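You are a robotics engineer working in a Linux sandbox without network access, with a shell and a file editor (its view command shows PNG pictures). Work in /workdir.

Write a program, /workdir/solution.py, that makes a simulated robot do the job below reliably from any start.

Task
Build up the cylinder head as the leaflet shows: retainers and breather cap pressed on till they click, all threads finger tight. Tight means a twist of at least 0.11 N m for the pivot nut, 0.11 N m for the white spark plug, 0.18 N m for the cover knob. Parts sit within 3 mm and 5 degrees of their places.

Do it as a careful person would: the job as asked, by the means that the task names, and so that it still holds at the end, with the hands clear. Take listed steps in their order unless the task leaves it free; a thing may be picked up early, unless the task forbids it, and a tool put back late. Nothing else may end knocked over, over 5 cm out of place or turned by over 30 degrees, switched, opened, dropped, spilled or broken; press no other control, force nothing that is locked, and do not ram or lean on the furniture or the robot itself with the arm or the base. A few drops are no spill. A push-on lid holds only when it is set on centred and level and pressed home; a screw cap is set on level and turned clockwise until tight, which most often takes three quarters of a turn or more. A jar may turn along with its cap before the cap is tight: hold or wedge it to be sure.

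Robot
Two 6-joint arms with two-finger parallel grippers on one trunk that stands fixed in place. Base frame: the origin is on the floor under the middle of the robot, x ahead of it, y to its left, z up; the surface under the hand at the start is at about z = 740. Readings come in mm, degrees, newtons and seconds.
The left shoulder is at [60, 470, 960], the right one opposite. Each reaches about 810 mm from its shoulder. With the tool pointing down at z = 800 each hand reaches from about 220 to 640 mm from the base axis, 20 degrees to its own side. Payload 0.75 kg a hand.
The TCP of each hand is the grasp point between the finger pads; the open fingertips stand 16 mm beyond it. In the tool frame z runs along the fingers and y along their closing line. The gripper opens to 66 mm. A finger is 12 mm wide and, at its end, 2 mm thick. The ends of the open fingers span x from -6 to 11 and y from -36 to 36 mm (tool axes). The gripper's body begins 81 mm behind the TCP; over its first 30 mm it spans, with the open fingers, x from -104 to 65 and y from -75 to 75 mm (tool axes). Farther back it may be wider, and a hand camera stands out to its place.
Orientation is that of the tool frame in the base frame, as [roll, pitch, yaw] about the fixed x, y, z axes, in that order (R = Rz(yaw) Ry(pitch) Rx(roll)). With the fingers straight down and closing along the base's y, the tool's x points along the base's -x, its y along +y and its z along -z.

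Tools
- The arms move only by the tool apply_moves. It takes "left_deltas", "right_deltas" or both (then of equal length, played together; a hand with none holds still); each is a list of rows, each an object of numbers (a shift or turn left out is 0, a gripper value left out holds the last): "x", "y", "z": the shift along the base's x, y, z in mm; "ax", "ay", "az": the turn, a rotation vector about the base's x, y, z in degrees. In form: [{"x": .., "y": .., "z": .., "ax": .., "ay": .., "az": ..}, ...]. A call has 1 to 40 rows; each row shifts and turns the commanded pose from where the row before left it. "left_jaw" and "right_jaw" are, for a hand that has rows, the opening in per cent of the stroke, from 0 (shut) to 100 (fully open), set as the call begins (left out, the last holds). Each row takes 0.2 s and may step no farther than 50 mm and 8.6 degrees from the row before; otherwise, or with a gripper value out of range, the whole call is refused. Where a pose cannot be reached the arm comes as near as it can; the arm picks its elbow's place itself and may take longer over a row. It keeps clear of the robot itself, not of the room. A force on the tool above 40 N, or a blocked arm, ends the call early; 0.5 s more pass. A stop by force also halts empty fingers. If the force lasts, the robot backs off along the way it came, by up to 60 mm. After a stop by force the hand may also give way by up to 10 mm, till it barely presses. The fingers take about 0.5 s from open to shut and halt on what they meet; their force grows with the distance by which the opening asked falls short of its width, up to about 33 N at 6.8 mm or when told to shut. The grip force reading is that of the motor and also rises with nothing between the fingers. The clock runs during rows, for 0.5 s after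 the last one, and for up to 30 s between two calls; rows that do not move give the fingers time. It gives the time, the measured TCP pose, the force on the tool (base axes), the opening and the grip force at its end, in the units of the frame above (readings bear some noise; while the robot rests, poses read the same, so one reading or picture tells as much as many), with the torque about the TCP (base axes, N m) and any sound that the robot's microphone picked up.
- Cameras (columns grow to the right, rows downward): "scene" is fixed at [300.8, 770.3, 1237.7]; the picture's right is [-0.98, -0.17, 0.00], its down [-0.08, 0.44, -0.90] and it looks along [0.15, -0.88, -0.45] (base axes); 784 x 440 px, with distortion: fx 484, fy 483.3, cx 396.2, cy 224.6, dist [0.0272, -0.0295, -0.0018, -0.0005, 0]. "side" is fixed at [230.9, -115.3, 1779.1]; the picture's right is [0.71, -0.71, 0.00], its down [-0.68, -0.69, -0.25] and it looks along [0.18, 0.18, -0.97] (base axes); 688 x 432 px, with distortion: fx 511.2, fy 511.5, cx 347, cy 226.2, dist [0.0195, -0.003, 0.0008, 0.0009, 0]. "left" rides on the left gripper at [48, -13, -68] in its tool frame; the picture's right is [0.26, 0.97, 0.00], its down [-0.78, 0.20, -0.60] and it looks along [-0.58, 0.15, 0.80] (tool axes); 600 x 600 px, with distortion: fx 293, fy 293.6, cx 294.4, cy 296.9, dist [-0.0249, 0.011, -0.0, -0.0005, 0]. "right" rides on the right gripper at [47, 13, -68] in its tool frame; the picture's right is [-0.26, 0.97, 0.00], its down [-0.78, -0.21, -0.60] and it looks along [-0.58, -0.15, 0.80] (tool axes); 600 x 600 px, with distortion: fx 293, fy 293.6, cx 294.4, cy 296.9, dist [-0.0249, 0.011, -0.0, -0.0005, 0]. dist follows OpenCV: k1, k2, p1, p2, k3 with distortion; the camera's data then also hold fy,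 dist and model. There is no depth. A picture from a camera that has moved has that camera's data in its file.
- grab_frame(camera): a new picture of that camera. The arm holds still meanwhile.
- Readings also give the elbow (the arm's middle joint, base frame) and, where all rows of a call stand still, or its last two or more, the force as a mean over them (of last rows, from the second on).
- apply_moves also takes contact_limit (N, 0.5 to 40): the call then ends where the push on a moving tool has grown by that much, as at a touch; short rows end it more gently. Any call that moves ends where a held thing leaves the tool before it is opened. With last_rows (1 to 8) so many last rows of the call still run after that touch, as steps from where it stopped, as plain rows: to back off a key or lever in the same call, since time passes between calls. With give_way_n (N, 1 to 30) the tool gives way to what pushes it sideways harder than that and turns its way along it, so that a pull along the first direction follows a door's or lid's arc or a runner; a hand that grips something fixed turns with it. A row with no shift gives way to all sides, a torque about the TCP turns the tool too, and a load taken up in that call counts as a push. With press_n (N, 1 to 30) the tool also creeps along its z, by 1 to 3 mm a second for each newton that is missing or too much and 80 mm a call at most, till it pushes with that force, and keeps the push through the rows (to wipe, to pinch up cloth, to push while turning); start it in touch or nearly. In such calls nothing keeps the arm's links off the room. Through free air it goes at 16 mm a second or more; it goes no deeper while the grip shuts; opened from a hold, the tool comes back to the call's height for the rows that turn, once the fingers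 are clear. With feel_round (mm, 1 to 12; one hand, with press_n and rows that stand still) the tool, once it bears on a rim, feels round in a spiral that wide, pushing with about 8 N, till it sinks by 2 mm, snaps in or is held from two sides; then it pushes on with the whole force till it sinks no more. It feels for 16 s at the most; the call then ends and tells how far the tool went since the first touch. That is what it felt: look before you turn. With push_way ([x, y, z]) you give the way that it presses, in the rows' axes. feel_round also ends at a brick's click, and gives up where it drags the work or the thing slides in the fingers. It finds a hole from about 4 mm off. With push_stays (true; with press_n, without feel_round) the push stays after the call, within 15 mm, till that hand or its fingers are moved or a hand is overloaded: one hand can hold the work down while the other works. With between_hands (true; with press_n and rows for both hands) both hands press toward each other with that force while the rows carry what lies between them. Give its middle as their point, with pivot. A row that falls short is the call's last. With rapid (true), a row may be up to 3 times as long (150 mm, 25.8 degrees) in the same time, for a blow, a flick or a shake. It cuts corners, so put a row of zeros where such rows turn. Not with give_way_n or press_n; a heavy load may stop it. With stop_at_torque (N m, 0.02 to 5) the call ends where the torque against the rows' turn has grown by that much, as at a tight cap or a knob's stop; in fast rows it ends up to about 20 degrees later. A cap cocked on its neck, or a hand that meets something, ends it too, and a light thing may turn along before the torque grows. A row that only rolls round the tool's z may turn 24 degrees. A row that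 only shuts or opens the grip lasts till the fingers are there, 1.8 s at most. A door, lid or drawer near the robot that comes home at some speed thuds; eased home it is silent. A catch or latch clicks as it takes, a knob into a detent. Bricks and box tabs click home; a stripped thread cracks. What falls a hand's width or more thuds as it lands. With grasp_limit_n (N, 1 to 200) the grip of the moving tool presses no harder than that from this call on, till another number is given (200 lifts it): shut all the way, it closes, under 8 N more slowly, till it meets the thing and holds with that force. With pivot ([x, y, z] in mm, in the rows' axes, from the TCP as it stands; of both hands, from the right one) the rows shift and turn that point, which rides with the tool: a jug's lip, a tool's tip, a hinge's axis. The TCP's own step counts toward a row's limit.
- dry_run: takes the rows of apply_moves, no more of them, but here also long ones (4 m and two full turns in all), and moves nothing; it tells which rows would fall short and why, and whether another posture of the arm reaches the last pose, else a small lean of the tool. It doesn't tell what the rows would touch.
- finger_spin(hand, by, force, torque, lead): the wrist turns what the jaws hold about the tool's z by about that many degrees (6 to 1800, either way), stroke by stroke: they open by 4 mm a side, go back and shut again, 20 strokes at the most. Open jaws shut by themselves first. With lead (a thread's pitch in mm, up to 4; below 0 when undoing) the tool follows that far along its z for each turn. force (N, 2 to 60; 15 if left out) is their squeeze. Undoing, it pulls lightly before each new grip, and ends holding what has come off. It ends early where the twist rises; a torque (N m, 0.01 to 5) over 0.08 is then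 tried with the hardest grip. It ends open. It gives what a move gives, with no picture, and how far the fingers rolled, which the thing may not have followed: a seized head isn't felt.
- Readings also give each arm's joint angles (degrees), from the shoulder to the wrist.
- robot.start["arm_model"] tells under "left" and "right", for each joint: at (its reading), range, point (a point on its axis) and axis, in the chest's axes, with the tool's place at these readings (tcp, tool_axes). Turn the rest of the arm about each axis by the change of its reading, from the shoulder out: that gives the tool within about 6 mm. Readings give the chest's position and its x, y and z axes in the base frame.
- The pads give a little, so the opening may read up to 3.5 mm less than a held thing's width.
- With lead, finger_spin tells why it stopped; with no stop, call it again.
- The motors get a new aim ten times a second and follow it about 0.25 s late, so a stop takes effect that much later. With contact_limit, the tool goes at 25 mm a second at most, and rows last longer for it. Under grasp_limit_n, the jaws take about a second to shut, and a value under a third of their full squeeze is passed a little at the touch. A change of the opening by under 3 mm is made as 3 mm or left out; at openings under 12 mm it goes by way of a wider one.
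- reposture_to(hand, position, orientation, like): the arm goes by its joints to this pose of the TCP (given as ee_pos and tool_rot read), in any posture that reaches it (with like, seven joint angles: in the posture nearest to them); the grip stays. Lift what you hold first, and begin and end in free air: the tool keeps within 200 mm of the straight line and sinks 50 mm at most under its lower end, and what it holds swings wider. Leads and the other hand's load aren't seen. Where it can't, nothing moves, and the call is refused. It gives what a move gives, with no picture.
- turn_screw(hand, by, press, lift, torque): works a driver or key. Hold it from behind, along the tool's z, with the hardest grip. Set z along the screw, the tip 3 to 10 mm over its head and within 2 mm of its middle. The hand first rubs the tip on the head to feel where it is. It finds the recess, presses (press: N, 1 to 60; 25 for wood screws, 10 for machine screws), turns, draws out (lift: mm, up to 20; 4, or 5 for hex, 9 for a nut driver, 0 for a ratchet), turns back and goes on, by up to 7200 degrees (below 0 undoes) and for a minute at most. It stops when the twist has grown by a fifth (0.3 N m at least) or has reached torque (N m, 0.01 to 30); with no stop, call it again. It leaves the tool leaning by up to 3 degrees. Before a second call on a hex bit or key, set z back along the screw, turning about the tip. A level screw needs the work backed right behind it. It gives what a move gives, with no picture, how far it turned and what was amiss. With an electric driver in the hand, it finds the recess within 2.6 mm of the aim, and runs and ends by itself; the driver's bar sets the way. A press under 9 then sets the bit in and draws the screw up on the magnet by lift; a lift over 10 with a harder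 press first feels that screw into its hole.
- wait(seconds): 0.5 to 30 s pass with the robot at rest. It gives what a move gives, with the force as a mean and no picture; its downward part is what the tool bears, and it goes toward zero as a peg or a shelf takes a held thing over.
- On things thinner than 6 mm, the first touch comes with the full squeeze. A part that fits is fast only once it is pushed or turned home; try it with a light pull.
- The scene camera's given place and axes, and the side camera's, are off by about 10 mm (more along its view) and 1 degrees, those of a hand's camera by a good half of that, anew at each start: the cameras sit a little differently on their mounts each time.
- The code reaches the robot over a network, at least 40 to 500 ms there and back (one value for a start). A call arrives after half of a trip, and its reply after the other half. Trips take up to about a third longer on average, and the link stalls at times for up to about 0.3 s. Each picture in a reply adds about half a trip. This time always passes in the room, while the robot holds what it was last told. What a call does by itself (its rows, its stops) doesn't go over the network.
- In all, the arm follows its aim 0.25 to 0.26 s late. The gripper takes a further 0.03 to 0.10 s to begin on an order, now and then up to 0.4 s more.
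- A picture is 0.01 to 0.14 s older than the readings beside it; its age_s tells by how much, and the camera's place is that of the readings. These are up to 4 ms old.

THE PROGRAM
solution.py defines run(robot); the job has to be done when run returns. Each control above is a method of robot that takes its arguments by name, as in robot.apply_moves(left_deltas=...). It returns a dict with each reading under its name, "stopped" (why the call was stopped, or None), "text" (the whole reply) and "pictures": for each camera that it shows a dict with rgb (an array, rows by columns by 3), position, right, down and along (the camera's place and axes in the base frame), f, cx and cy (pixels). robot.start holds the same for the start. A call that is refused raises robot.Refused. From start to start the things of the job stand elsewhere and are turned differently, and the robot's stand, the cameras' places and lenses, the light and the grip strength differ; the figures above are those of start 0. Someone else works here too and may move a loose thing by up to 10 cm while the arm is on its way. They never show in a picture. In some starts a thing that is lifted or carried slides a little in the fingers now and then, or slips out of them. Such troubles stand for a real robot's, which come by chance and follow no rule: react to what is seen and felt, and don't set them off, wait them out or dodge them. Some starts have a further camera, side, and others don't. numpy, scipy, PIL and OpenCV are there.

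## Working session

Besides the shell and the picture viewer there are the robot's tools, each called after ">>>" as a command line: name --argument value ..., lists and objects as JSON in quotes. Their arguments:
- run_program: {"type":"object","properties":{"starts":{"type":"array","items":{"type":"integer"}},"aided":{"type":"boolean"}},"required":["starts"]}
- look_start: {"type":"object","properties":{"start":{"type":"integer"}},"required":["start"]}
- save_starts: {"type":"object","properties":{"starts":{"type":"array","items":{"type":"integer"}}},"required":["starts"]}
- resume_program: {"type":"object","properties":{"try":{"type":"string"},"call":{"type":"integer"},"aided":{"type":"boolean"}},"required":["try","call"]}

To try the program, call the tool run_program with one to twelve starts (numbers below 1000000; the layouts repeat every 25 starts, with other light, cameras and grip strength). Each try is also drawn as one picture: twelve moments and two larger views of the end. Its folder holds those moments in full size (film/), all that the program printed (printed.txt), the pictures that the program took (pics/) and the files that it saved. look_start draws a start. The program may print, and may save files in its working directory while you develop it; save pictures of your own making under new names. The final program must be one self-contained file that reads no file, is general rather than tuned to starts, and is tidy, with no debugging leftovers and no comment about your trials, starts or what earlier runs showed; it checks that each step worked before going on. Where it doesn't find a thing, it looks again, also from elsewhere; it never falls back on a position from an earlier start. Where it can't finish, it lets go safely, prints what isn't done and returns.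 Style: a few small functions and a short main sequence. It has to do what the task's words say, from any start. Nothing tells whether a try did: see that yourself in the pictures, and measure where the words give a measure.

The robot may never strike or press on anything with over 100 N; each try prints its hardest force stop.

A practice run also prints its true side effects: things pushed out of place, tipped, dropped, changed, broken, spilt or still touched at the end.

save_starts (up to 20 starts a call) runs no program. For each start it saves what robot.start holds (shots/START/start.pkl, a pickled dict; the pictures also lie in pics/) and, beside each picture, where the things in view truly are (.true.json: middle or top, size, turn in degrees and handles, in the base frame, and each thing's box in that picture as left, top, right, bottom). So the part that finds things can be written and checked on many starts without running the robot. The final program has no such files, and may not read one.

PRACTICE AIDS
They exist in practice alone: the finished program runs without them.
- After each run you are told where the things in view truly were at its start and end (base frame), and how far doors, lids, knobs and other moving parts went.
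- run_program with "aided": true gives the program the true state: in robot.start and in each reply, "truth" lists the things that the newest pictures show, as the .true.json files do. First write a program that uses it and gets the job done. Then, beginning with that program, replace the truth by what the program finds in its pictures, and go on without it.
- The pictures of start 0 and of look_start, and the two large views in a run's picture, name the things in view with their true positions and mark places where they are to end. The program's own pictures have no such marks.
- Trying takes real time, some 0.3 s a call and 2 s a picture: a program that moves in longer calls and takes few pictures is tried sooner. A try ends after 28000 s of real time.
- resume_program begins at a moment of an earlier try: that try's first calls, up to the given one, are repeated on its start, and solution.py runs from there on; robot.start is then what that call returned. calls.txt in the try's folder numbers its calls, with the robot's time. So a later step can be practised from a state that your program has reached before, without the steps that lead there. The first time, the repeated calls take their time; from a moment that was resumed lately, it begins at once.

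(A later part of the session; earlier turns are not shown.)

```bash
cd /workdir; cat src/plan.py dev/harness.py dev/config.py solution.py
```

```text
from arm import *

# ---------------------------------------------------------------- choosing grips

HOVER, STEEPEST = 50, 56
# The tool's pose in the part's frame as the fingers come, and when they have squared the part up.
Grasp = namedtuple("Grasp", "tool hold width gap fee")
Ends = namedtuple("Ends", "poses fees lift lean final")     # where a part may be let go
Plan = namedtuple("Plan", "cost arm start grasp ends", defaults=(np.inf, None, None, None, None))


def leaning(frame, lean, spot=PAD):
    """The tool pointing down a frame's z, with a spot of it at the origin; a positive lean lowers the camera."""
    return frame @ pose(rotation=turn(-lean * Y) @ DOWN) @ pose(-spot)


def spun(frame, count=24):
    """A pose turned step by step clockwise round its z."""
    return np.array([frame @ pose(rotation=turn(-360 * k / count * Z)) for k in range(count)])


@cache
def grasps(kind, askew=False):
    """The ways to take a part in which both fingers bite, and touch it only where they should; as one Grasp of arrays."""
    leans = np.array([leaning(np.eye(4), lean, PAD + back * Z) for back in (0, 2.2, 4.5) for lean in range(-180, 180, 9)])
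    skews = itertools.product((0, 10, -10, 20, -20), [0], (0, 14, -14, 28, -28)[:5 if kind.turns < 3 else 1])
    found = []
    for skew, grip in itertools.product(list(skews)[:None if askew else 1], kind.grips):
        tools, holds = grip.frame @ pose(rotation=turn(skew)) @ leans, grip.frame @ leans
        pads = [[(x, side * (grip.width / 2 - 3), z) for x in (0, 3.5, 7) for z in (13.8, 11)] for side in (1, -1)]
        bite = np.max([depth_outside(kind.shape.solids, apply_each(tools, np.array(pad))).min(1) for pad in pads], 0)
        room = depth_outside(kind.shape.solids, apply_each(holds, finger_points(grip.width + 3))).min(1)
        for k, opening in itertools.product(np.flatnonzero((bite < 0.3) & (room > -0.8)), (12, 7)):
            fee = grip.fee + k // 40 + (skew[0] / 4) ** 2 + (skew[2] / 7) ** 2
            found.append((tools[k], holds[k], grip.width, min(grip.width + opening, STROKE), fee))
    return Grasp(*map(np.array, zip(*found)))


def strain(arm, tools, lift=HOVER, lean=STEEPEST):
    """How awkward each pose is for the arm, which must be able to rise from it and may lean that far."""
    costs, tilt = np.full(len(tools), np.inf), angle(tools[:, :3, 2], -Z)
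    k = np.flatnonzero((tilt < lean + 0.5) & (norm(tools[:, :3, 3] - HAND * tools[:, :3, 2] - arm.cal.base()[:3, 3], axis=1) < 620))
    if len(k):
        q, high = arm.joints(np.vstack([tools[k], lifted(tools[k], lift)])).reshape(2, -1, 6)
        free = allowed(q, 5) & allowed(high, 3) & (np.abs(q - high).max(1) < 50)
        k, q, elbow = k[free], q[free], np.minimum(q, high + 6)[free, 2]
        overhead = angle(tools[k, :3, :3] @ (PAD - arm.mount[:3, 3]), -Z)
        costs[k] = (np.maximum(50 - elbow, 0) / 12) ** 2 + (q[:, 3] / 70) ** 2 + (26 / q[:, 4]) ** 4 + (q[:, 5] / 130) ** 4
        costs[k] += (tilt[k] / 22) ** 2 + 3 * np.exp(-(overhead / 15) ** 2) + np.abs(q - arm.q).sum(1) / 150 + 6 * np.sin(q @ arm.whim) ** 2
    return costs


def cramp(relief, tools, gaps):
    """How near the hand comes to things on its way down to each of these poses."""
    points, ways = apply_each(tools, finger_points(gaps)), unit(Z - tools[:, 2, 1:2] * tools[:, :3, 1])[:, None]
    body, touch = relief.room(apply_each(tools, BODY)), relief.room(points)
    finger = np.min([relief.room(points + height * ways) for height in (6, 15, 40)], 0)
    cost = 40 / body.clip(1) ** 1.4 + 8 / finger.clip(0.5) + 20 * (0.4 - touch).clip(0)
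    return np.where((body >= 3) & (touch >= -1.5) & (finger >= 0) & (points[..., 2] > floor_height(points)).all(1), cost, np.inf)


def cheapest(arm, relief, tools, gap, fees=0, lift=HOVER, lean=STEEPEST, limit=np.inf):
    """The cost and the number of the best of these poses of the tool, if that is under the limit."""
    costs, best = fees + strain(arm, tools, lift, lean), (limit, None)
    for batch in np.array_split(np.argsort(costs), range(20, len(costs), 200)):
        batch = batch[costs[batch] + 1.5 < best[0]]
        if not len(batch):
            break
        best = min(best, *zip(costs[batch] + cramp(relief, tools[batch], gap), batch), key=lambda found: found[0])
    return best if best[1] is not None else (np.inf, None)


def giving(arm, relief, ends, hold, width, limit=np.inf):
    return cheapest(arm, relief, ends.poses @ hold, width + 5, ends.fees, ends.lift, ends.lean, limit)


def taking(arm, relief, part, grasp):
    """For each grasp its cost, and the one of the part's like poses in which it goes best."""
    starts = part.kind.alike(part.pose)
    tools = (starts[:, None] @ grasp.tool).reshape(-1, 4, 4)
    costs = strain(arm, tools) + np.tile(grasp.fee, len(starts))
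    open_ = np.flatnonzero(costs < np.inf)
    for batch in np.array_split(open_, len(open_) // 300 + 1) if len(open_) else ():
        costs[batch] += cramp(relief, tools[batch], grasp.gap[batch % len(grasp.gap)])
    costs = costs.reshape(len(starts), -1)
    return costs.min(0), starts[costs.argmin(0)]


def goal_ends(part):
    """The poses from which a part settles into its place."""
    kind = part.kind
    seats = spun(part.goal, 24 if kind.turns > 2 else kind.turns)
    poses = np.vstack([lifted(seats, kind.loose + drop) for drop in kind.drops])
    fees = np.repeat(np.subtract(kind.drops, kind.drops[0]), len(seats)) * 2.0
    return Ends(poses, fees, kind.clear + 15 - kind.loose - kind.drops[0], kind.lean, True)


def free_spots(arms, relief, kind):
    """A few bare spots of the board: those that suit both arms, and those that suit each."""
    spots = np.mgrid[-160:101:10, -335:336:10, 0:1].reshape(3, -1).T * 1.0
    taken = relief.tops[1].reshape(relief.SIZE) > 0.5
    room = cv2.distanceTransform(np.uint8(~taken), cv2.DIST_L2, 5)[tuple(relief.cells(spots).T)] * relief.CELL
    free = (room > kind.breadth / 2 + 20) & (np.abs(spots[:, :2] - BOARD_MIDDLE) < np.divide(BOARD_SIZE, 2) - 15 - kind.size / 6).all(1)
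    spots, crowding = spots[free, :2], np.maximum(kind.size / 2 + 35 - room[free], 0)
    reach = [np.abs(norm(spots - arm.cal.base()[:2, 3], axis=1) - 430) + 2 * crowding for arm in arms]
    chosen = []
    for cost, count in zip([np.max(reach, 0), *reach], (4, 6, 8)):
        for spot in spots[np.argsort(cost)]:
            if len(chosen) < count and all(norm(spot - other) > 50 for other in chosen):
                chosen.append(spot)
    return chosen


def aside_ends(arms, scene, part):
    """The poses in which a part may be set aside, each with the cost of bringing it from there to its place."""
    kind, relief, goal = part.kind, scene.relief(part), goal_ends(part)
    rests = [rest for rest in kind.rests if angle(rest[:, 2], Z) < 130 and (rest is kind.rests[0] or angle(part.pose[:3, 2], Z) > 55)]
    stands = [(spot, turn(yaw * Z), rest) for spot in free_spots(arms, relief, kind) for yaw in range(0, 360, 30) for rest in rests]
    stands = [(spot, yaw, rest) for spot, yaw, rest in stands
              if relief.room(apply_each(lifted(resting(kind, spot[None], (yaw @ rest)[None])[0], 9), kind.hull)) >= 4.5]
    if not stands:
        raise Setback("there is no free spot on the board")
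    spots, yaws, rests = map(np.array, zip(*stands))

    def poses(tilt):
        frames = resting(kind, spots, yaws @ turn(tilt * X) @ rests)[0]
        return (frames[:, None] @ kind.alike(np.eye(4))).reshape(-1, 4, 4)

    settled, onward, plain = poses(0), 100 + angle(rests[:, :, 2], Z), grasps(kind)
    for arm, (_, hold, width, gap, fee) in itertools.product(arms, list(zip(*plain))[::2]):
        cost = fee + giving(arm, relief, goal, hold, width)[0]
        if cost < np.inf:
            tools = settled @ hold
            low = apply_each(tools, np.vstack([finger_points(gap)[:8], HOUSING.corners - 5 * Z]))[..., 2].min(1) < 0.3
            onward = np.minimum(onward, cost + np.where(low, np.inf, strain(arm, tools)).reshape(len(spots), -1).min(1))
    tilts = np.unique(np.array([-1, -0.5, 0, 0.5, 1]) * kind.topple)
    fees = [np.repeat(onward, len(settled) // len(spots)) + abs(tilt) / 4 for tilt in tilts]
    return Ends(np.vstack([poses(tilt) for tilt in tilts]), np.concatenate(fees) + 14, 45, STEEPEST, False)


def transfer(arms, scene, part, ends, grasp, best=Plan()):
    """The best plan for taking the part to one of the ends."""
    before, after = scene.relief(), scene.relief(part)
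    for arm in arms:
        (costs, starts), tried = taking(arm, before, part, grasp), set()
        for k in np.argsort(costs):
            if costs[k] + ends.fees.min() + 1.5 >= best.cost or len(tried) > 150:
                break
            if grasp.hold[k].tobytes() not in tried:
                tried.add(grasp.hold[k].tobytes())
                cost = costs[k] + giving(arm, after, ends, grasp.hold[k], grasp.width[k], best.cost - costs[k])[0]
                best = Plan(cost, arm, starts[k], Grasp(*[column[k] for column in grasp]), ends) if cost < best.cost else best
    return best


def choose(arms, scene, part):
    """Straight to its place if that goes well, or else by way of a spot on the board."""
    plan = transfer(arms, scene, part, goal_ends(part), grasps(part.kind))
    if plan.cost > 32:
        plan = transfer(arms, scene, part, goal_ends(part), grasps(part.kind, True), plan)
        with suppress(Setback):
            plan = transfer(arms, scene, part, aside_ends(arms, scene, part), grasps(part.kind, True), plan)
    if plan.arm is None:
        raise Setback("no hand can take the " + part.kind.name)
    return plan


def approach(arms, relief, tools, gap, fees=0):
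    """The better arm for these poses of the tool, and its best one."""
    cost, k, arm = min(((*cheapest(arm, relief, tools, gap, fees, lift=40), arm) for arm in arms), key=lambda found: found[0])
    return (arm, tools[k]) if cost < np.inf else (None, None)


def vantage(arms, scene, point, distance):
    """An arm and a pose from which its camera has a good view of a point, past the fingers."""
    spot = apply(arms[0].mount, distance * unit((0, -0.36, 1))) * (1, 0, 1)
    tools = np.vstack([leaning(spun(pose(point), 18), lean, spot) for lean in (0, 12, 24, 36)])
    eyes = apply_each(tools, arms[0].mount[None, :3, 3])[:, 0]
    hidden = np.any([behind(solid, point + 12 * Z, eyes) for solid in scene.obstacles()], 0)
    return approach(arms, scene.relief(), tools, STROKE, 20 * hidden)


def stroke(arms, scene, part):
    """An arm, and poses of its tool in the part's frame that turn it clockwise as far as goes well."""
    (_, height, width), relief, options = part.kind.thread, scene.relief(part), [(np.inf, None, None)]
    for arm, lean in itertools.product(arms, range(0, 37, 6)):
        tools = leaning(spun(pose(height * Z)), lean)
        placed = pose(part.goal[:3, 3], part.pose[:3, :3]) @ tools
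        costs, q = strain(arm, placed, 40) + cramp(relief, placed, 1.16 * width + 7) + lean / 6, arm.joints(placed)
        for first, count in itertools.product(range(24), (4, 8, 12, 16)):
            span = (first + np.arange(count + 1)) % 24
            if np.abs(np.diff(q[span], axis=0)).max() < 40:
                options.append((costs[span].mean() + 40 / count, arm, tools[span]))
    cost, arm, tools = min(options, key=lambda option: option[0])
    if arm is None:
        raise Setback("no hand can turn the " + part.kind.name)
    return arm, tools
"""Dev wrapper: runs job.py with logging, state saving and resuming. Config in dev/config.py."""
import sys,pickle,time,os,traceback,io; sys.path[:0]=['/workdir/src','/workdir/dev']
import job
from job import *
from rec import Rec
np.set_printoptions(suppress=True,linewidth=250,precision=1)
NAMES={'valve spring':SPRING,'spring retainer':RETAINER,'push rod':ROD,'rocker arm':ROCKER,'pivot nut':NUT,'white spark plug':PLUG,'cork gasket':GASKET,'rocker cover':COVER,'cover knob':KNOB,'breather cap':CAP}
KINDS={k.name:k for k in NAMES.values()}
class W: first=0;log=None;robot=None;H=None;team=None;t0=time.time();pics={}
def ncalls(): return W.first+sum(e['name']!='note' for e in W.robot.log)
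def simtime():
    for e in W.robot.log[::-1]:
        if e['name']!='note' and 'time_s' in e['reply']: return e['reply']['time_s']
    return 0
def say(*a):
    if W.log is None: W.log=open('log.txt','w')
    print(ncalls(),*a,file=W.log,flush=True)
def things(t): return t['things'] if isinstance(t,dict) else (t or [])
def truth():
    for e in W.robot.log[::-1]:
        if e['name']=='grab_frame': return things(e['reply'].get('truth'))
    return things(W.robot.start.get('truth'))
def head():
    for t in truth():
        if 'head' in t['name'] and 'cyl' in t['name']: W.H=np.r_[t['centre'][:2],750];W.yaw=t['yaw']+90
def work(c): return turn(-getattr(W,'yaw',0)*Z)@(np.array(c)-W.H)
def told(kind,frame):
    if W.H is None or frame is None: return ''
    at=apply(frame,kind.middle);c=[t for t in truth() if NAMES.get(t['name']) is kind]
    if not c: return '|unseen'
    t=min(c,key=lambda t:norm(work(t['centre'])-at));return f"|true {work(t['centre'])} err {at-work(t['centre'])} yaw {(t['yaw']+270)%360-180:.0f} tilt {t['tilt']}"
def show(p): return 'None' if p is None else f"{p[:3,3]} tilt {angle(p[:3,2],Z):.1f} yaw {bearing(p[:,0]):.0f}"
def state(arm):
    r,s=arm.reply,arm.side
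    return f"F {r[s+'_force']} T {r[s+'_wrist_torque']} gap {arm.gap} {(r['stopped'] or '')[:90]} {(r.get('heard') or '')[:40]}"
def lean_of(g): return round(np.degrees(np.arctan2(-g.tool[2,0],-g.tool[2,2])))
def short(part): return part.kind.name.split()[-1]
class P(pickle.Pickler):
    def persistent_id(s,o):
        if isinstance(o,Kind): return ('kind',o.name)
        if o is W.robot: return ('robot',)
        if isinstance(o,Shape): return ('fix',)
        if isinstance(o,np.ndarray) and o.size>100000: return ('none',)
class U(pickle.Unpickler):
    def persistent_load(s,p): return KINDS[p[1]] if p[0]=='kind' else W.robot if p[0]=='robot' else fixtures() if p[0]=='fix' else None
def save(team):
    with open(f'state_{ncalls()}.pkl','wb') as f: P(f).dump((ncalls(),W.H,team))
def hook(tag,*a):
    try: head();hook_(tag,*a)
    except Exception: say('hook error',tag,traceback.format_exc())
def hook_(tag,*a):
    if tag=='look':
        arm,p,part=a
        W.robot.note(pose=p.pose,seat=arm.cal.seat(),tool=arm.tool,gap=arm.gap,share=p.share,hold=arm.hold if arm.held else None,held=arm.held and arm.held.kind.name,side=arm.side,
                     parts=[(q.kind.name,q.pose) for q in arm.scene.parts if q.pose is not None and q is not arm.held],call=ncalls(),q=arm.q)
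        if p.share is None or p.share<.66: say('  weak look',arm.side,p.share)
    elif tag=='step':
        team,part=a;save(team);W.robot.save();say(f'== {short(part)}#{team.scene.parts.index(part)} placed={part.placed} t={simtime():.0f} real={time.time()-W.t0:.0f} cpu={time.process_time():.0f}')
    elif tag in('survey','search'):
        say(tag)
        for q in a[0].scene.parts if tag=='survey' else a[1:]:
            if not q.perched: say('   ',short(q),show(q.pose),f"{getattr(q,'score',0):.2f}")
    elif tag=='plan':
        part,plan=a;say(' plan',short(part),plan.arm.side,f'cost {plan.cost:.0f} lean {lean_of(plan.grasp)} w {plan.grasp.width} gap {plan.grasp.gap} final {plan.ends.final} tilt {angle((plan.start@plan.grasp.tool)[:3,2],-Z):.0f}')
    elif tag in('confirm','aside'): part=a[0];say(' '+tag,show(part.pose),f"{getattr(part,'score',0):.2f}",told(part.kind,part.pose))
    elif tag=='near': part,share,miss=a;say('  near',f'{share:.2f} miss {miss}',told(part.kind,part.pose))
    elif tag=='gauge':
        arm,share,slid=a;d=inv(arm.grasp)@arm.hold
        W.robot.note(hold=arm.hold,call=ncalls())
        say('  gauge',f'{share:.2f}','SLID' if slid else '',show(arm.load),f'dhold {d[:3,3]} {turn_vector(d)} gap {arm.gap}',told(arm.held.kind,arm.load))
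    elif tag=='inspect': part,share=a;say(' inspect',f'{share:.2f}',part.placed,show(part.pose),told(part.kind,part.pose))
    elif tag=='setback': say('!! SETBACK',short(a[1]),str(a[2])[:110],state(a[0].active))
    elif tag=='stroke': arm,part,tools=a;say(' stroke',arm.side,15*(len(tools)-1),f'lean {angle(tools[0][:3,2],-Z):.0f}',arm.joints(part.pose@tools[0]),arm.joints(part.pose@tools[-1]))
    elif tag=='tight': say(' tight',show(a[2]),f'{a[3]:.2f}',a[1].done,told(a[1].kind,a[2]))
    else: say('  '+tag,*[f'{apply(x.tool,PAD)} roll {x.q[5]:.1f} '+state(x) if isinstance(x,Arm) else told(x.kind,x.pose) if isinstance(x,Part) else round(x,2) if isinstance(x,float) else x for x in a])
HOOK[0]=hook
def run(robot):
    C={};exec(open('/workdir/dev/config.py').read(),globals(),C)
    W.robot=robot=Rec(robot)
    try:
        if C.get('RESUME'):
            W.first,W.H,team=U(open('/workdir/runs/%s/state_%d.pkl'%C['RESUME'],'rb')).load();robot.note(first=W.first)
            r=robot.wait(seconds=.5)
            for a in team.arms: a.read(r)
        else:
            head();team=Team(robot);team.set_out();survey(team)
        W.team=team
        if 'script' in C: return C['script'](team)
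        parts=team.scene.parts
        for n in C.get('ONLY') or range(len(parts)):
            if not parts[n].done and not install(team,parts[n]) and not C.get('GO_ON'): break
        save(team);team.active.park()
        left=[short(p) for p in parts if not p.done];say(f'END t={simtime():.0f} real={time.time()-W.t0:.0f} not done:',left);print('not done',left)
    except Exception: say(traceback.format_exc());print(traceback.format_exc()[-600:])
    finally: robot.save()
S=int(os.getcwd().split('start')[-1].split('_')[0])
ONLY={26:[0,2,4,6,8],34:[0,2,4,6,8],36:[1,3,5,7,9],38:[1,3,5,7,9],42:[0,2,4,6,8],30:[10,11,12,13,14]}.get(S)
GO_ON=True
import sys; sys.path.insert(0,'/workdir/dev')
import os; os.environ["OMP_NUM_THREADS"]=os.environ["OPENBLAS_NUM_THREADS"]="1"
from harness import run
```

```bash
cd /workdir; cat tools/lv.py; cat tools/over.py; ls runs; python tools/lv.py runs/023_start38 | cut -c1-210 | head -150
```

```text
"""lv.py run [from to]: compact log; runs of gauge/near lines are folded"""
import sys,re
a,b=(int(sys.argv[2]),int(sys.argv[3])) if len(sys.argv)>3 else (25,10**9)
buf=[]
def flush():
    if buf:
        l=buf[-1];e=re.search(r'err (\[.*?\])',l);t=re.search(r'tilt (\d+)$',l);p=re.search(r'(miss )?\[.*?\]',l)
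        print(f"{buf[0].split()[0]}-{l.split()[0]} {l.split()[1]} x{len(buf)}{' SLID'*sum('SLID' in x for x in buf)} {l.split()[2]} {p.group(0)} err {e.group(1) if e else ''} tt {t.group(1) if t else ''}");buf.clear()
for l in open(f'/workdir/runs/{sys.argv[1]}/log.txt'):
    l=l.rstrip();w=l.split()
    if not w or not w[0].isdigit(): print(l[:200]);continue
    if not a<=int(w[0])<=b: continue
    if w[1] in('gauge','near'):
        if buf and buf[-1].split()[1]!=w[1]: flush()
        buf.append(l)
    else: flush();print(re.sub(r'\s+',' ',l)[:170])
flush()
"""over.py run crop scale cols calls...: pictures with the model drawn (crop round the pads; suffix n = no overlay) -> v/a.png"""
import sys; sys.path[:0]=['/workdir/tools','/workdir/dev']
from replay import load,glob,json,pickle
from harness import *
FIX=fixtures()
def draw(p,shape,frame,im,sc,col=(0,0,255)):
    _,uv,_,_=p.outline(shape,frame)
    for u,v in uv: cv2.circle(im,(int((u+.5)*sc),int((v+.5)*sc)),0,col,-1)
def entries(run):
    run=run if '/' in run else '/workdir/runs/'+run
    L=pickle.load(open(f'{run}/log.pkl','rb'));fs=[f for f in sorted(glob.glob(run+'/pics/*.png'),key=lambda f:int(f.split('/')[-1].split('_')[0])) if '/000_' not in f]
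    first=L[0].get('first',0) if L[0]['name']=='note' else 0
    out={};n=first;k=0;G=sum(e['name']=='grab_frame' for e in L);fs=fs[len(fs)-G:]
    for e in L:
        if e['name']!='note': n+=1
        if e['name']=='grab_frame': cur=out[n]=dict(f=fs[k],truth=e['reply'].get('truth'));k+=1
        elif e['name']=='note' and e.get('call') in out: out[e['call']].update(e)
    return out
def picture(e):
    p=load(e['f']);p.pose=e['pose'];hand=[faces(f) for f in fingers(e['gap'],2.2,.5)];p.blind=moved(hand,inv(e['seat']));p.fingers=moved(hand,e['tool']);return p
if __name__=='__main__':
    run,crop,sc,cols=sys.argv[1:5];crop,sc,cols=int(crop),float(sc),int(cols);EE={};ims=[]
    for a in sys.argv[5:]:
        if ':' in a: run,a=a.split(':')
        E=EE[run]=EE.get(run) or entries(run);e=E[int(a.rstrip('n'))];p=picture(e)
        im=cv2.resize((255*(p.rgb[:,:,::-1]/255.)**.65).astype(np.uint8),None,fx=sc,fy=sc,interpolation=cv2.INTER_CUBIC)
        if a[-1]!='n':
            draw(p,FIX,inv(e['pose']),im,sc,(0,255,0))
            for name,f in e['parts']: draw(p,KINDS[name].shape,inv(e['pose'])@f,im,sc,(255,255,0))
            if e['held']: draw(p,KINDS[e['held']].shape,inv(e['seat'])@e['hold'],im,sc)
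        c=p.pixels(apply(inv(e['seat']),(apply(e['hold'],KINDS[e['held']].middle)+PAD)/2 if e['held'] else PAD+20*Z));u,v=np.clip(c-crop/2,0,600-crop)
        im=im[int(v*sc):int(v*sc)+int(crop*sc),int(u*sc):int(u*sc)+int(crop*sc)][::-1,::-1].copy();cv2.putText(im,a,(4,14),0,.5,(0,255,255));ims.append(im)
    ims+=[ims[0]*0]*(-len(ims)%cols);cv2.imwrite('/workdir/v/a.png',np.vstack([np.hstack(ims[k:k+cols]) for k in range(0,len(ims),cols)]))
003_start0
004_start11
005_start1
005_start13
005_start21
005_start3
005_start30
005_start7
006_start11
007_start11
008_start11
008_start3
008_start30
009_start3
010_start3
011_start11
011_start3
012_start3
013_start3
014_start3
015_start11
015_start3
015_start30
016_start11
016_start3
016_start30
016_start7
017_start3
018_start3
019_start3
020_start25
020_start26
020_start27
020_start28
020_start29
020_start30
020_start31
020_start32
020_start33
020_start34
020_start35
020_start36
021_start38
021_start40
021_start41
021_start42
021_start43
021_start44
021_start45
021_start46
021_start47
021_start48
021_start49
022_start26
022_start34
022_start36
022_start46
023_start26
023_start30
023_start34
023_start36
023_start38
023_start42Traceback (most recent call last):
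  File "/workdir/tools/lv.py", line 9, in <module>
    for l in open(f'/workdir/runs/{sys.argv[1]}/log.txt'):
             ~~~~^^^^^^^^^^^^^^^^^^^^^^^^^^^^^^^^^^^^^^^^
FileNotFoundError: [Errno 2] No such file or directory: '/workdir/runs/runs/023_start38/log.txt'
```

```bash
cd /workdir; python tools/lv.py 023_start38 | cut -c1-190 | grep -v "caught" | awk 'NR<=120'
```

```text
27 confirm [-154.1 140.1 0.5] tilt 0.0 yaw 9 0.54 |true [-154. 140. 11.] err [-0.1 0.1 0. ] yaw 59 tilt 0
29-31 near x2 1.00 miss [-1.   0.9 -0.7] err [0.1 1.1 0.7] tt 0
34-34 gauge x1 1.00 [-152.6  139.3   41.4] err [0.9 1.4 1.8] tt 1
34 !! SETBACK spring the valve spring can't be put there as it is held F [0.3, 0.3, -5.4] T [-0.09, -0.08, -0.03] gap 18.6
38-42 gauge x3 1.00 [-80.4 125.4   3.5] err [0.6 1.3 2. ] tt 7
45 aside [-80.4 124.9 3.2] tilt 0.3 yaw -105 0.54 |true [-81. 124. 12.] err [0.6 0.9 1.7] yaw 73 tilt 7
46 == spring#1 placed=False t=108 real=241 cpu=45
46 plan spring left cost 6 lean 9 w 19 gap 31 final True tilt 9
48 confirm [-80.3 125. 0.3] tilt 0.0 yaw 36 0.53 |true [-81. 125. 11.] err [ 0.7 -0. -0.2] yaw 73 tilt 0
50-54 near x3 1.00 miss [ 0.4 -1.1  1.2] err [0.5 0.4 0.2] tt 0
57-67 gauge x6 SLID 0.83 [ -5.7 -19.7 102.3] err [-3.5 -0.1  4.8] tt 5
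69-85 gauge x9 0.94 [ -4.8 -19.8 103.1] err [-2.8 -0.8  4.6] tt 10
87-103 gauge x9 0.92 [ -4.8 -20.1 103.2] err [-2.7 -0.3  4.7] tt 10
106-106 gauge x1 SLID 1.00 [-17.6  -7.6 149.8] err [-4.   1.6  4.2] tt 3
106 !! SETBACK spring a pose is out of reach F [8.8, -8.7, -0.3] T [-0.06, -0.06, -0.1] gap 17.9
111-115 gauge x3 1.00 [ 69.2 335.1   5.3] err [-1.5  1.   3.8] tt 7
118 aside [ 69.2 335.1 7.2] tilt 1.8 yaw 45 0.53 |true [ 71. 334. 12.] err [-1.5 1. 5.7] yaw -155 tilt 7
119 == spring#1 placed=False t=189 real=441 cpu=58
119 plan spring left cost 9 lean 9 w 19 gap 31 final True tilt 9
121 confirm [ 70. 334.2 21.4] tilt 180.0 yaw -24 0.55 |true [ 70. 334. 11.] err [ 0. 0.2 -0.1] yaw -155 tilt 0
123-127 near x3 0.93 miss [-0.7  0.2  0.3] err [0.1 0.6 0.8] tt 0
130-140 gauge x6 SLID 0.86 [ -5.6 -20.4 102.7] err [-3.7 -0.5  5.1] tt 5
142-142 gauge x1 0.94 [ -5.7 -20.9 138.1] err [-3.5  0.   5.6] tt 5
142 !! SETBACK spring a pose is out of reach F [-8.8, 9.4, -1.9] T [-0.1, -0.04, -0.04] gap 17.9
146-150 gauge x3 1.00 [-130.2   94.9    6.5] err [-3.3 -0.1  4. ] tt 10
153 aside [-130.1 95.1 6.7] tilt 0.7 yaw 0 0.55 |true [-127. 95. 13.] err [-3.2 0. 4.2] yaw -52 tilt 10
154 == spring#1 placed=False t=243 real=554 cpu=69
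154 plan spring left cost 10 lean 18 w 19 gap 31 final True tilt 18
156 confirm [-129.3 95.8 0.6] tilt 0.0 yaw -24 0.58 |true [-129. 95. 11.] err [-0.3 0.8 0.1] yaw -52 tilt 0
158-162 near x3 0.91 miss [-0.1  1.  -0.1] err [-0.8  0.8  1. ] tt 0
165-177 gauge x7 SLID 0.79 [ -6.7 -20.5 101.1] err [-4.1 -0.5  3.6] tt 3
179-189 gauge x6 0.83 [ -6.2 -20.4 101.3] err [-3.2 -0.3  3.8] tt 5
191-203 gauge x7 0.76 [ -5.3 -20.  101.3] err [-3.3 -0.   3.8] tt 7
205-207 gauge x2 0.85 [ -4.7 -20.7 123.8] err [-2.6  0.2  3.3] tt 7
209-213 gauge x3 0.83 [ -2.9 -19.9 124.2] err [-3.  -0.1  2.7] tt 6
215-227 gauge x7 0.74 [ -5.3 -20.5 101.7] err [-3.3  0.4  3.2] tt 9
229-237 gauge x5 0.68 [ -5.1 -20.4 101.8] err [-2.   0.5  3.3] tt 9
239-247 gauge x5 0.73 [ -5.  -20.2 101.9] err [-1.9 -0.3  3.4] tt 10
249-257 gauge x5 0.71 [ -4.8 -19.9 101.6] err [-1.9  0.1  3.1] tt 9
259-267 gauge x5 0.73 [ -5.  -20.5 102. ] err [-2.   0.4  3.5] tt 10
269-269 gauge x1 0.83 [ -4.2 -20.8 130.9] err [-2.1  0.   3.4] tt 10
269 !! SETBACK spring the valve spring does not go in F [0.1, -1.6, -4.2] T [-0.06, -0.06, 0.11] gap 17.9
274-278 gauge x3 0.86 [-129.8   93.6    5.5] err [-2.7 -0.4  3. ] tt 10
281 aside [-129.3 93.2 5.7] tilt 0.5 yaw 30 0.58 |true [-127. 94. 13.] err [-2.3 -0.8 3.2] yaw -29 tilt 10
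282 == spring#1 placed=False t=373 real=898 cpu=88
282 plan spring left cost 8 lean 18 w 19 gap 31 final True tilt 18
284 confirm [-128.1 93.9 0.7] tilt 0.0 yaw -112 0.57 |true [-128. 93. 11.] err [-0.1 0.9 0.2] yaw -29 tilt 0
286-288 near x2 0.93 miss [-0.1 -1.1  0. ] err [-0.7  1.1  1. ] tt 0
291-301 gauge x6 SLID 0.93 [ -5.7 -19.2 100.6] err [-3.8  1.5  2.9] tt 1
303-315 gauge x7 0.85 [ -4.6 -19.3 105.2] err [-2.5  1.5  4.7] tt 13
317-323 gauge x4 0.91 [ -2.5 -20.6 123.5] err [-2.4  1.1  4. ] tt 13
325-335 gauge x6 SLID 0.82 [ -5.2 -19.3 104.4] err [-3.   1.6  4.9] tt 12
338-344 gauge x4 0.82 [ -4.  -19.1 106.8] err [-1.9  1.7  4.3] tt 11
346-358 gauge x7 0.87 [ -4.5 -19.2 102.5] err [-1.6  1.7  4. ] tt 11
361-369 gauge x5 0.99 [ -1.5 -20.6 126.4] err [-1.8  1.4  3.9] tt 9
371-377 gauge x4 0.83 [ -5.  -19.1 102.2] err [-2.1  1.8  3.7] tt 8
380-390 gauge x6 1.00 [ -3.6 -18.4 125.9] err [-1.9  1.6  4.4] tt 8
392-400 gauge x5 1.00 [ -3.3 -23.2 127.9] err [-2.5  1.   4.4] tt 8
402-402 gauge x1 0.97 [ -4.3 -21.  129.3] err [-2.7  1.3  4.8] tt 8
402 !! SETBACK spring the valve spring does not go in F [4.7, -5.0, -1.4] T [0.04, 0.0, -0.05] gap 18.2
407-413 gauge x4 SLID 1.00 [-130.    94.     8.6] err [-4.3  1.2  7. ] tt 7
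416 aside [-130.3 93.7 8.2] tilt 7.3 yaw -13 0.57 |true [-127. 93. 12.] err [-4.6 0.9 6.6] yaw -38 tilt 7
417 == spring#1 placed=False t=512 real=1198 cpu=109
417 plan spring left cost 9 lean 9 w 19 gap 31 final True tilt 13
419 confirm [-127.6 92.6 0.5] tilt 0.0 yaw 160 0.57 |true [-128. 93. 11.] err [ 0.4 -0.4 -0. ] yaw -36 tilt 0
421-425 near x3 1.00 miss [0.8 0.3 0.2] err [-0.1  0.4  0.9] tt 0
428-438 gauge x6 0.90 [ -4.5 -19.6 100.4] err [-1.3  1.3  2.9] tt 6
440-450 gauge x6 0.86 [ -4.9 -20.  101.3] err [-1.8 -0.2  3.8] tt 6
452-464 gauge x7 0.81 [ -5.1 -19.5 101.9] err [-2.1 -0.7  4.4] tt 7
466-474 gauge x5 1.00 [ -4.3 -20.5 123.8] err [-2.6 -0.5  4.3] tt 6
476-490 gauge x8 0.79 [ -5.  -19.6 102.2] err [-1.9 -0.7  4.7] tt 8
492-500 gauge x5 1.00 [ -5.1 -20.2 102.5] err [-2.1 -0.3  5. ] tt 8
502-510 gauge x5 0.96 [ -5.  -20.1 102.4] err [-2.1 -0.3  4.9] tt 7
512-520 gauge x5 0.91 [ -5.4 -19.7 102.3] err [-2.4  0.1  3.8] tt 8
522-532 gauge x6 0.90 [ -5.4 -19.4 102.6] err [-2.3 -0.6  4.1] tt 9
534-534 gauge x1 1.00 [ -7.1 -17.6 139.2] err [-2.2 -0.7  4.7] tt 8
534 !! SETBACK spring a pose is out of reach F [-11.2, 11.4, -2.6] T [-0.07, -0.1, -0.1] gap 17.9
539-543 gauge x3 1.00 [ 59.6 284.4   6.4] err [-0.1 -1.7  3.9] tt 9
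546 aside [ 59.2 284.4 6.9] tilt 2.0 yaw 61 0.57 |true [ 60. 286. 13.] err [-0.5 -1.7 4.4] yaw 115 tilt 9
547 == spring#1 placed=False t=642 real=1535 cpu=122
547 plan spring left cost 11 lean -9 w 19 gap 31 final True tilt 8
549 confirm [ 58.7 285.2 0.7] tilt 0.0 yaw -136 0.50 |true [ 60. 284. 11.] err [-1.3 1.2 0.2] yaw 115 tilt 0
551-557 near x4 1.00 miss [-0.4  0.8 -0.2] err [-0.8  0.6  2. ] tt 0
560-560 gauge x1 0.93 [ 61.2 284.5  45.2] err [ 0.6 -0.   2.7] tt 0
560 !! SETBACK spring row 3 steps farther than a row can; nothing moved F [-0.5, -0.8, -5.4] T [-0.03, -0.08, -0.03] gap 18.2
565-569 gauge x3 0.96 [  9.1 264.4   4.7] err [ 0.3 -0.7  3.2] tt 3
572 aside [ 8.2 263.9 5.1] tilt 1.7 yaw 75 0.50 |true [ 9. 265. 12.] err [-0.5 -1.2 3.6] yaw 88 tilt 3
573 == spring#1 placed=False t=673 real=1593 cpu=127
573 plan spring left cost 9 lean 18 w 19 gap 31 final True tilt 18
575 confirm [ 8.7 265.4 0.7] tilt 0.0 yaw -67 0.53 |true [ 9. 265. 11.] err [-0.3 0.4 0.2] yaw 88 tilt 0
577-581 near x3 1.00 miss [-0.6  0.5  0.4] err [-0.5 -0.2  0.6] tt 0
584-600 gauge x9 SLID 0.81 [ -4.8 -19.2 101.2] err [-2.9  0.9  2.7] tt 9
602-608 gauge x4 0.99 [ -2.5 -21.2 119.5] err [-2.7  0.9  4. ] tt 9
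610-616 gauge x4 0.82 [ -3.7 -19.1 105.1] err [-2.7  0.8  3.6] tt 11
618-630 gauge x7 0.93 [ -5.1 -18.9 102. ] err [-3.1  1.   3.5] tt 10
632-642 gauge x6 1.00 [ -3.2 -20.3 124.6] err [-2.5  0.8  4.1] tt 10
644-650 gauge x4 0.95 [ -4.1 -21.1 123.9] err [-2.1  0.7  3.4] tt 12
652-656 gauge x3 1.00 [ -1.9 -19.2 124.1] err [-3.1  0.6  4.6] tt 12
658-664 gauge x4 1.00 [ -5.1 -20.2 126.4] err [-2.2  0.8  3.9] tt 11
666-672 gauge x4 1.00 [ -3.4 -19.  125.1] err [-2.5  0.9  3.6] tt 11
674-680 gauge x4 1.00 [ -3.8 -21.9 125.6] err [-2.9  1.1  4.1] tt 12
682-682 gauge x1 0.97 [ -2.7 -21.4 137.2] err [-2.8  0.5  3.7] tt 12
682 !! SETBACK spring the valve spring does not go in F [-8.2, 9.4, -2.6] T [-0.09, -0.02, -0.1] gap 18.2
687-693 gauge x4 1.00 [ 59.9 285.2   5. ] err [-0.1  2.4  2.5] tt 9
696 aside [ 59.9 284.5 5.1] tilt 1.0 yaw -90 0.53 |true [ 60. 283. 13.] err [-0.1 1.7 2.6] yaw -49 tilt 9
697 == spring#1 placed=False t=793 real=1861 cpu=140
697 plan spring left cost 7 lean 9 w 19 gap 31 final True tilt 10
699 confirm [ 59.9 284.3 0.9] tilt 0.0 yaw 39 0.59 |true [ 59. 284. 11.] err [0.9 0.3 0.4] yaw -49 tilt 0
701-703 near x2 1.00 miss [-0.8  0.4 -0.9] err [0.6 1.4 1.4] tt 0
706-716 gauge x6 SLID 0.90 [ -5.7 -20.  102.9] err [-3.4 -1.3  5.4] tt 5
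718-732 gauge x8 0.96 [ -5.2 -20.4 102.2] err [-2.6 -0.3  4.7] tt 3
734-734 gauge x1 1.00 [ -4.4 -21.4 137.5] err [-2.1 -0.3  4. ] tt 3
734 !! SETBACK spring a pose is out of reach F [-7.3, 8.9, 0.2] T [-0.05, 0.0, -0.07] gap 18.2
739-743 gauge x3 0.99 [-79.8 124.    4.8] err [-2.3 -0.2  3.3] tt 1
746 aside [-81.1 124.7 4.9] tilt 2.4 yaw 15 0.59 |true [-78. 124. 12.] err [-3.5 0.5 3.4] yaw 64 tilt 1
747 == retainer#3 placed=False t=851 real=1966 cpu=149
747 plan retainer left cost 10 lean 9 w 20 gap 32 final True tilt 7
749 confirm [117.5 142.2 7.7] tilt 176.2 yaw 171 0.50 |true [117. 143. 4.] err [ 0.3 -0.8 0.3] yaw -50 tilt 0
751-753 near x2 0.90 miss [ 0.  -0.8  0.8] err [ 0.  -0.7  0.4] tt 0
756-764 gauge x5 0.73 [ -5.1 -19.9 120.1] err [-1.1  0.   0.4] tt 1
```

```bash
cd /workdir; python tools/lv.py 023_start38 747 3000 | cut -c1-190 | grep -v "caught" | awk 'NR<=100'; python tools/over.py 023_start38 220 2.2 4 34 57 59 61 63 67 69 85
```

```text
747 == retainer#3 placed=False t=851 real=1966 cpu=149
747 plan retainer left cost 10 lean 9 w 20 gap 32 final True tilt 7
749 confirm [117.5 142.2 7.7] tilt 176.2 yaw 171 0.50 |true [117. 143. 4.] err [ 0.3 -0.8 0.3] yaw -50 tilt 0
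751-753 near x2 0.90 miss [ 0.  -0.8  0.8] err [ 0.  -0.7  0.4] tt 0
756-764 gauge x5 0.73 [ -5.1 -19.9 120.1] err [-1.1  0.   0.4] tt 1
768 inspect 0.94 True [ -4.2 -20.1 120. ] tilt 0.8 yaw -15 |true [ -4. -20. 123.] err [-0.1 -0.1 0.3] yaw -67 tilt 0
768 == retainer#3 placed=True t=877 real=2009 cpu=153
776 press [ -1.2 -20.3 131.8] roll -34.2 F [2.9, -2.1, 13.1] T [0.02, -0.03, -0.12] gap 12.2 12
777 press [ -0.8 -20.3 130.7] roll -34.2 F [9.3, -8.0, 19.6] T [0.25, 0.04, 0.04] gap 12.2 snap 17
779 == rod#5 placed=False t=888 real=2035 cpu=153
779 plan rod left cost 9 lean 18 w 6.5 gap 18.5 final True tilt 18
781 confirm [ 80.8 200.8 -0.3] tilt 0.0 yaw 0 0.00 |true [ 80. 201. 47.] err [ 0.8 -0.3 -0.3] yaw 0 tilt 0
783-785 near x2 0.97 miss [ 0.1 -0.5 -0.1] err [ 2.1  0.1 -0.7] tt 0
788-802 gauge x8 SLID 0.95 [ 57.7 -29.5  38.7] err [ 7.7 -4.8 -0.2] tt 1
806 inspect 0.82 True [ 41.9 -19.6 37.9] tilt 1.1 yaw -15 |true [ 42. -20. 85.] err [ 0. -0.4 -0.1] yaw -20 tilt 1
806 == arm#7 placed=False t=921 real=2110 cpu=158
806 plan arm left cost 10 lean 18 w 16.4 gap 28.4 final True tilt 18
808 confirm [ 2. 200.5 0.2] tilt 0.0 yaw 0 0.64 |true [ 4. 201. 7.] err [ 0. -0.5 -0.1] yaw 0 tilt 0
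810-814 near x3 0.84 miss [-0.2 -0.2  0.4] err [-1.  -0.8  0.3] tt 0
817-827 gauge x6 0.82 [ 15.7 -21.  130.4] err [-2.1 -1.2  2. ] tt 1
829-843 gauge x8 0.89 [ 16.6 -21.4 148.5] err [-2.4 -1.4  2.1] tt 2
845-849 gauge x3 0.87 [ 20.6 -21.  150.7] err [-2.4 -1.1  2.3] tt 2
851-859 gauge x5 0.84 [ 14.9 -20.7 131.1] err [-2.9 -0.8  2.7] tt 1
861-867 gauge x4 0.88 [ 19.3 -20.1 150.5] err [-1.9 -1.2  2.2] tt 3
869-873 gauge x3 0.89 [ 19.1 -22.1 150.3] err [-1.8 -1.2  1.9] tt 1
875-879 gauge x3 0.90 [ 21.1 -20.5 150.1] err [-1.7 -1.5  1.7] tt 1
881-889 gauge x5 0.92 [ 16.5 -21.3 148.3] err [-2.5 -1.2  1.9] tt 2
891-895 gauge x3 0.88 [ 19.4 -18.4 150.3] err [-2.7 -0.5  1.9] tt 3
897-901 gauge x3 0.90 [ 19.6 -23.8 150.1] err [-2.4 -0.7  1.7] tt 2
903-903 gauge x1 0.88 [ 19.  -23.  152.8] err [-2.  -0.9  1.5] tt 2
903 !! SETBACK arm the rocker arm does not go in F [1.1, -2.2, -4.6] T [-0.1, -0.05, 0.02] gap 17.5
908-912 gauge x3 0.83 [ 67.9 282.9   2.1] err [-1.  -1.2  1.7] tt 1
915 aside [ 68.1 283.1 2. ] tilt 1.3 yaw 61 0.64 |true [ 70. 286. 7.] err [-0.9 -1. 1.6] yaw 60 tilt 1
916 == arm#7 placed=False t=1028 real=2349 cpu=170
916 plan arm left cost 8 lean 18 w 16.4 gap 28.4 final True tilt 17
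918 confirm [ 68.7 284.8 0.4] tilt 0.0 yaw 61 0.55 |true [ 70. 286. 7.] err [-0.3 0.6 0.1] yaw 60 tilt 0
920-922 near x2 0.83 miss [ 1.3  0.5 -1.1] err [ 0.   2.3 -1.1] tt 0
925-937 gauge x7 0.86 [ 18.9 -21.4 147.8] err [-1.1 -0.4  0.4] tt 1
939-943 gauge x3 0.87 [ 17.  -21.5 147.6] err [-1.9 -0.6  1.2] tt 1
945-951 gauge x4 0.86 [ 17.5 -21.8 148.7] err [-2.4 -0.9  1.4] tt 2
953-969 gauge x9 0.84 [ 15.3 -20.6 130.7] err [-2.6 -1.7  1.3] tt 2
971-977 gauge x4 0.87 [ 19.2 -20.2 150. ] err [-1.9 -1.2  1.7] tt 2
979-983 gauge x3 0.90 [ 18.6 -22.5 150. ] err [-2.3 -1.5  1.6] tt 1
985-993 gauge x5 0.88 [ 22.4 -21.9 149.7] err [-2.4 -1.   1.3] tt 1
995-1003 gauge x5 0.87 [ 16.7 -21.6 148.9] err [-3.4 -1.6  1.5] tt 2
1005-1011 gauge x4 0.85 [ 19.4 -18.6 150.1] err [-2.5 -0.6  1.7] tt 1
1013-1023 gauge x6 0.89 [ 19.2 -22.7 150. ] err [-2.8 -0.7  1.7] tt 2
1025-1025 gauge x1 0.88 [ 19.3 -23.2 155.8] err [-2.7 -1.2  1.5] tt 2
1025 !! SETBACK arm the rocker arm does not go in F [1.3, -0.8, -4.5] T [-0.08, -0.05, -0.01] gap 17.5
1033 == arm#7 placed=False t=1132 real=2626 cpu=182
1033 plan arm left cost 19 lean 45 w 16.4 gap 28.4 final True tilt 45
1035 !! SETBACK arm the rocker arm is not where it was F [7.0, -10.4, 0.5] T [-0.01, 0.08, -0.05] gap 65.7
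1039 == arm#7 placed=False t=1142 real=2637 cpu=183
1046 search
1046 arm [100. -84.4 12.9] tilt 92.4 yaw 175 0.28
1046 == arm#7 placed=False t=1160 real=2662 cpu=189
1046 plan arm right cost 93 lean -153 w 10.0 gap 22.0 final False tilt 24
1048 confirm [105.6 -82.6 9.7] tilt 77.0 yaw 177 0.44 |true [ 98. -80. 14.] err [ 6.5 3.9 -2.2] yaw -94 tilt 90
1048 plan arm right cost 81 lean 126 w 10.0 gap 22.0 final False tilt 27
1050 confirm [ 96.2 -83.8 13.6] tilt 89.8 yaw -5 0.43 |true [ 98. -80. 14.] err [ 0.7 2.7 -0.8] yaw -94 tilt 90
1050 plan arm right cost 86 lean 162 w 10.0 gap 22.0 final False tilt 27
1052 confirm [ 97.5 -83.2 11.8] tilt 92.1 yaw -6 0.43 |true [ 98. -80. 14.] err [ 2. 3.2 -2.9] yaw -94 tilt 90
1052 plan arm right cost 104 lean -179 w 10.0 gap 22.0 final False tilt 32
1054 confirm [108.3 -79.5 5.9] tilt 64.5 yaw 179 0.36 |true [ 98. -80. 14.] err [ 9.5 6.4 -4.6] yaw -94 tilt 90
1054 !! SETBACK arm it is unclear how the rocker arm lies F [11.4, 10.7, -3.4] T [-0.13, 0.13, -0.05] gap 66.1
1056 == arm#7 placed=False t=1186 real=2700 cpu=200
1056 plan arm right cost 86 lean 90 w 10.0 gap 22.0 final False tilt 30
1058 confirm [107.7 -80.8 6.7] tilt 70.3 yaw 179 0.37 |true [ 98. -80. 14.] err [ 8.7 5.4 -4.4] yaw -94 tilt 90
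1058 plan arm right cost 79 lean 126 w 10.0 gap 22.0 final False tilt 31
1060 confirm [ 96.2 -83.9 13.7] tilt 89.2 yaw -5 0.48 |true [ 98. -80. 14.] err [ 0.7 2.6 -0.7] yaw -94 tilt 90
1060 plan arm right cost 88 lean 162 w 10.0 gap 22.0 final False tilt 28
1062 confirm [109.1 -72.6 11.9] tilt 107.9 yaw -180 0.43 |true [ 98. -80. 14.] err [ 8.4 1.2 -3.4] yaw -94 tilt 90
1062 plan arm right cost 77 lean 54 w 10.0 gap 22.0 final False tilt 28
1064 confirm [ 97.6 -73.3 12.7] tilt 88.5 yaw -6 0.37 |true [ 98. -80. 14.] err [ 0.9 -0.1 -1.5] yaw -94 tilt 90
1064 !! SETBACK arm it is unclear how the rocker arm lies F [-5.2, -3.1, 2.2] T [0.02, -0.04, -0.08] gap 66.1
1066 == arm#7 placed=False t=1211 real=2738 cpu=211
1066 plan arm right cost 94 lean 8 w 10.0 gap 22.0 final False tilt 27
1068 confirm [ 97.5 -73. 12.1] tilt 87.4 yaw -6 0.38 |true [ 98. -80. 14.] err [ 0.8 0.2 -2. ] yaw -94 tilt 90
1070-1072 near x2 0.95 miss [-0.9  1.2  0.4] err [ 0.7 -0.7 -1.4] tt 91
1075-1075 gauge x1 0.94 [ 95.7 -77.6  50. ] err [ 0.1 -1.4  0.1] tt 112
1075 !! SETBACK arm row 15 steps farther than a row can; nothing moved F [-0.4, -0.3, -5.2] T [0.09, -0.08, 0.04] gap 9.5
1083 == arm#7 placed=False t=1237 real=2793 cpu=220
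1083 plan arm right cost 74 lean 153 w 10.0 gap 22.0 final False tilt 27
1085 confirm [ 94.4 -88.9 1.8] tilt 8.9 yaw 4 0.46 |true [ 96. -90. 6.] err [0.6 0.2 2.4] yaw -177 tilt 176
1085 plan arm right cost 45 lean -18 w 16.4 gap 28.4 final False tilt 25
1087 confirm [ 94.3 -88.6 0.8] tilt 9.8 yaw 5 0.53 |true [ 96. -90. 6.] err [0.7 0.5 1.3] yaw -177 tilt 176
1089-1091 near x2 0.89 miss [ 0.7 -0.6 -1.1] err [0.6 0.5 0.7] tt 176
1094-1100 gauge x4 0.89 [-150.2 -151.6    2.6] err [ 0.9 -0.6  3.3] tt 168
1103 aside [-149.9 -151.6 2.8] tilt 0.8 yaw -89 0.53 |true [-151. -153. 6.] err [ 1.2 -0.6 3.4] yaw 89 tilt 168
1103 == arm#7 placed=False t=1267 real=2840 cpu=226
1103 plan arm left cost 12 lean 18 w 16.4 gap 28.4 final True tilt 18
1106 confirm [-152.3 -149.5 13.3] tilt 180.0 yaw -90 0.56 |true [-153. -153. 6.] err [0.7 1.5 0.6] yaw 89 tilt 176
1106 plan arm right cost 239 lean -180 w 11.4 gap 23.4 final False tilt 0
1109 confirm [-152.1 -151.2 0.8] tilt 0.0 yaw -90 0.59 |true [-153. -153. 6.] err [ 0.9 -0.2 1.5] yaw 89 tilt 176
1109 plan arm left cost 12 lean 18 w 16.4 gap 28.4 final True tilt 18
1112 confirm [-152.3 -149.4 13.5] tilt 180.0 yaw -90 0.56 |true [-153. -153. 6.] err [0.7 1.6 0.8] yaw 89 tilt 176
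1112 plan arm right cost 239 lean -180 w 11.4 gap 23.4 final False tilt 0
1115 confirm [-152.1 -151.2 0.8] tilt 0.0 yaw -90 0.60 |true [-153. -153. 6.] err [ 0.8 -0.2 1.5] yaw 89 tilt 176
1115 !! SETBACK arm it is unclear how the rocker arm lies F [-4.8, -8.5, 1.4] T [-0.11, 0.05, -0.07] gap 66.1
1116 == arm#7 placed=False t=1318 real=2889 cpu=239
```

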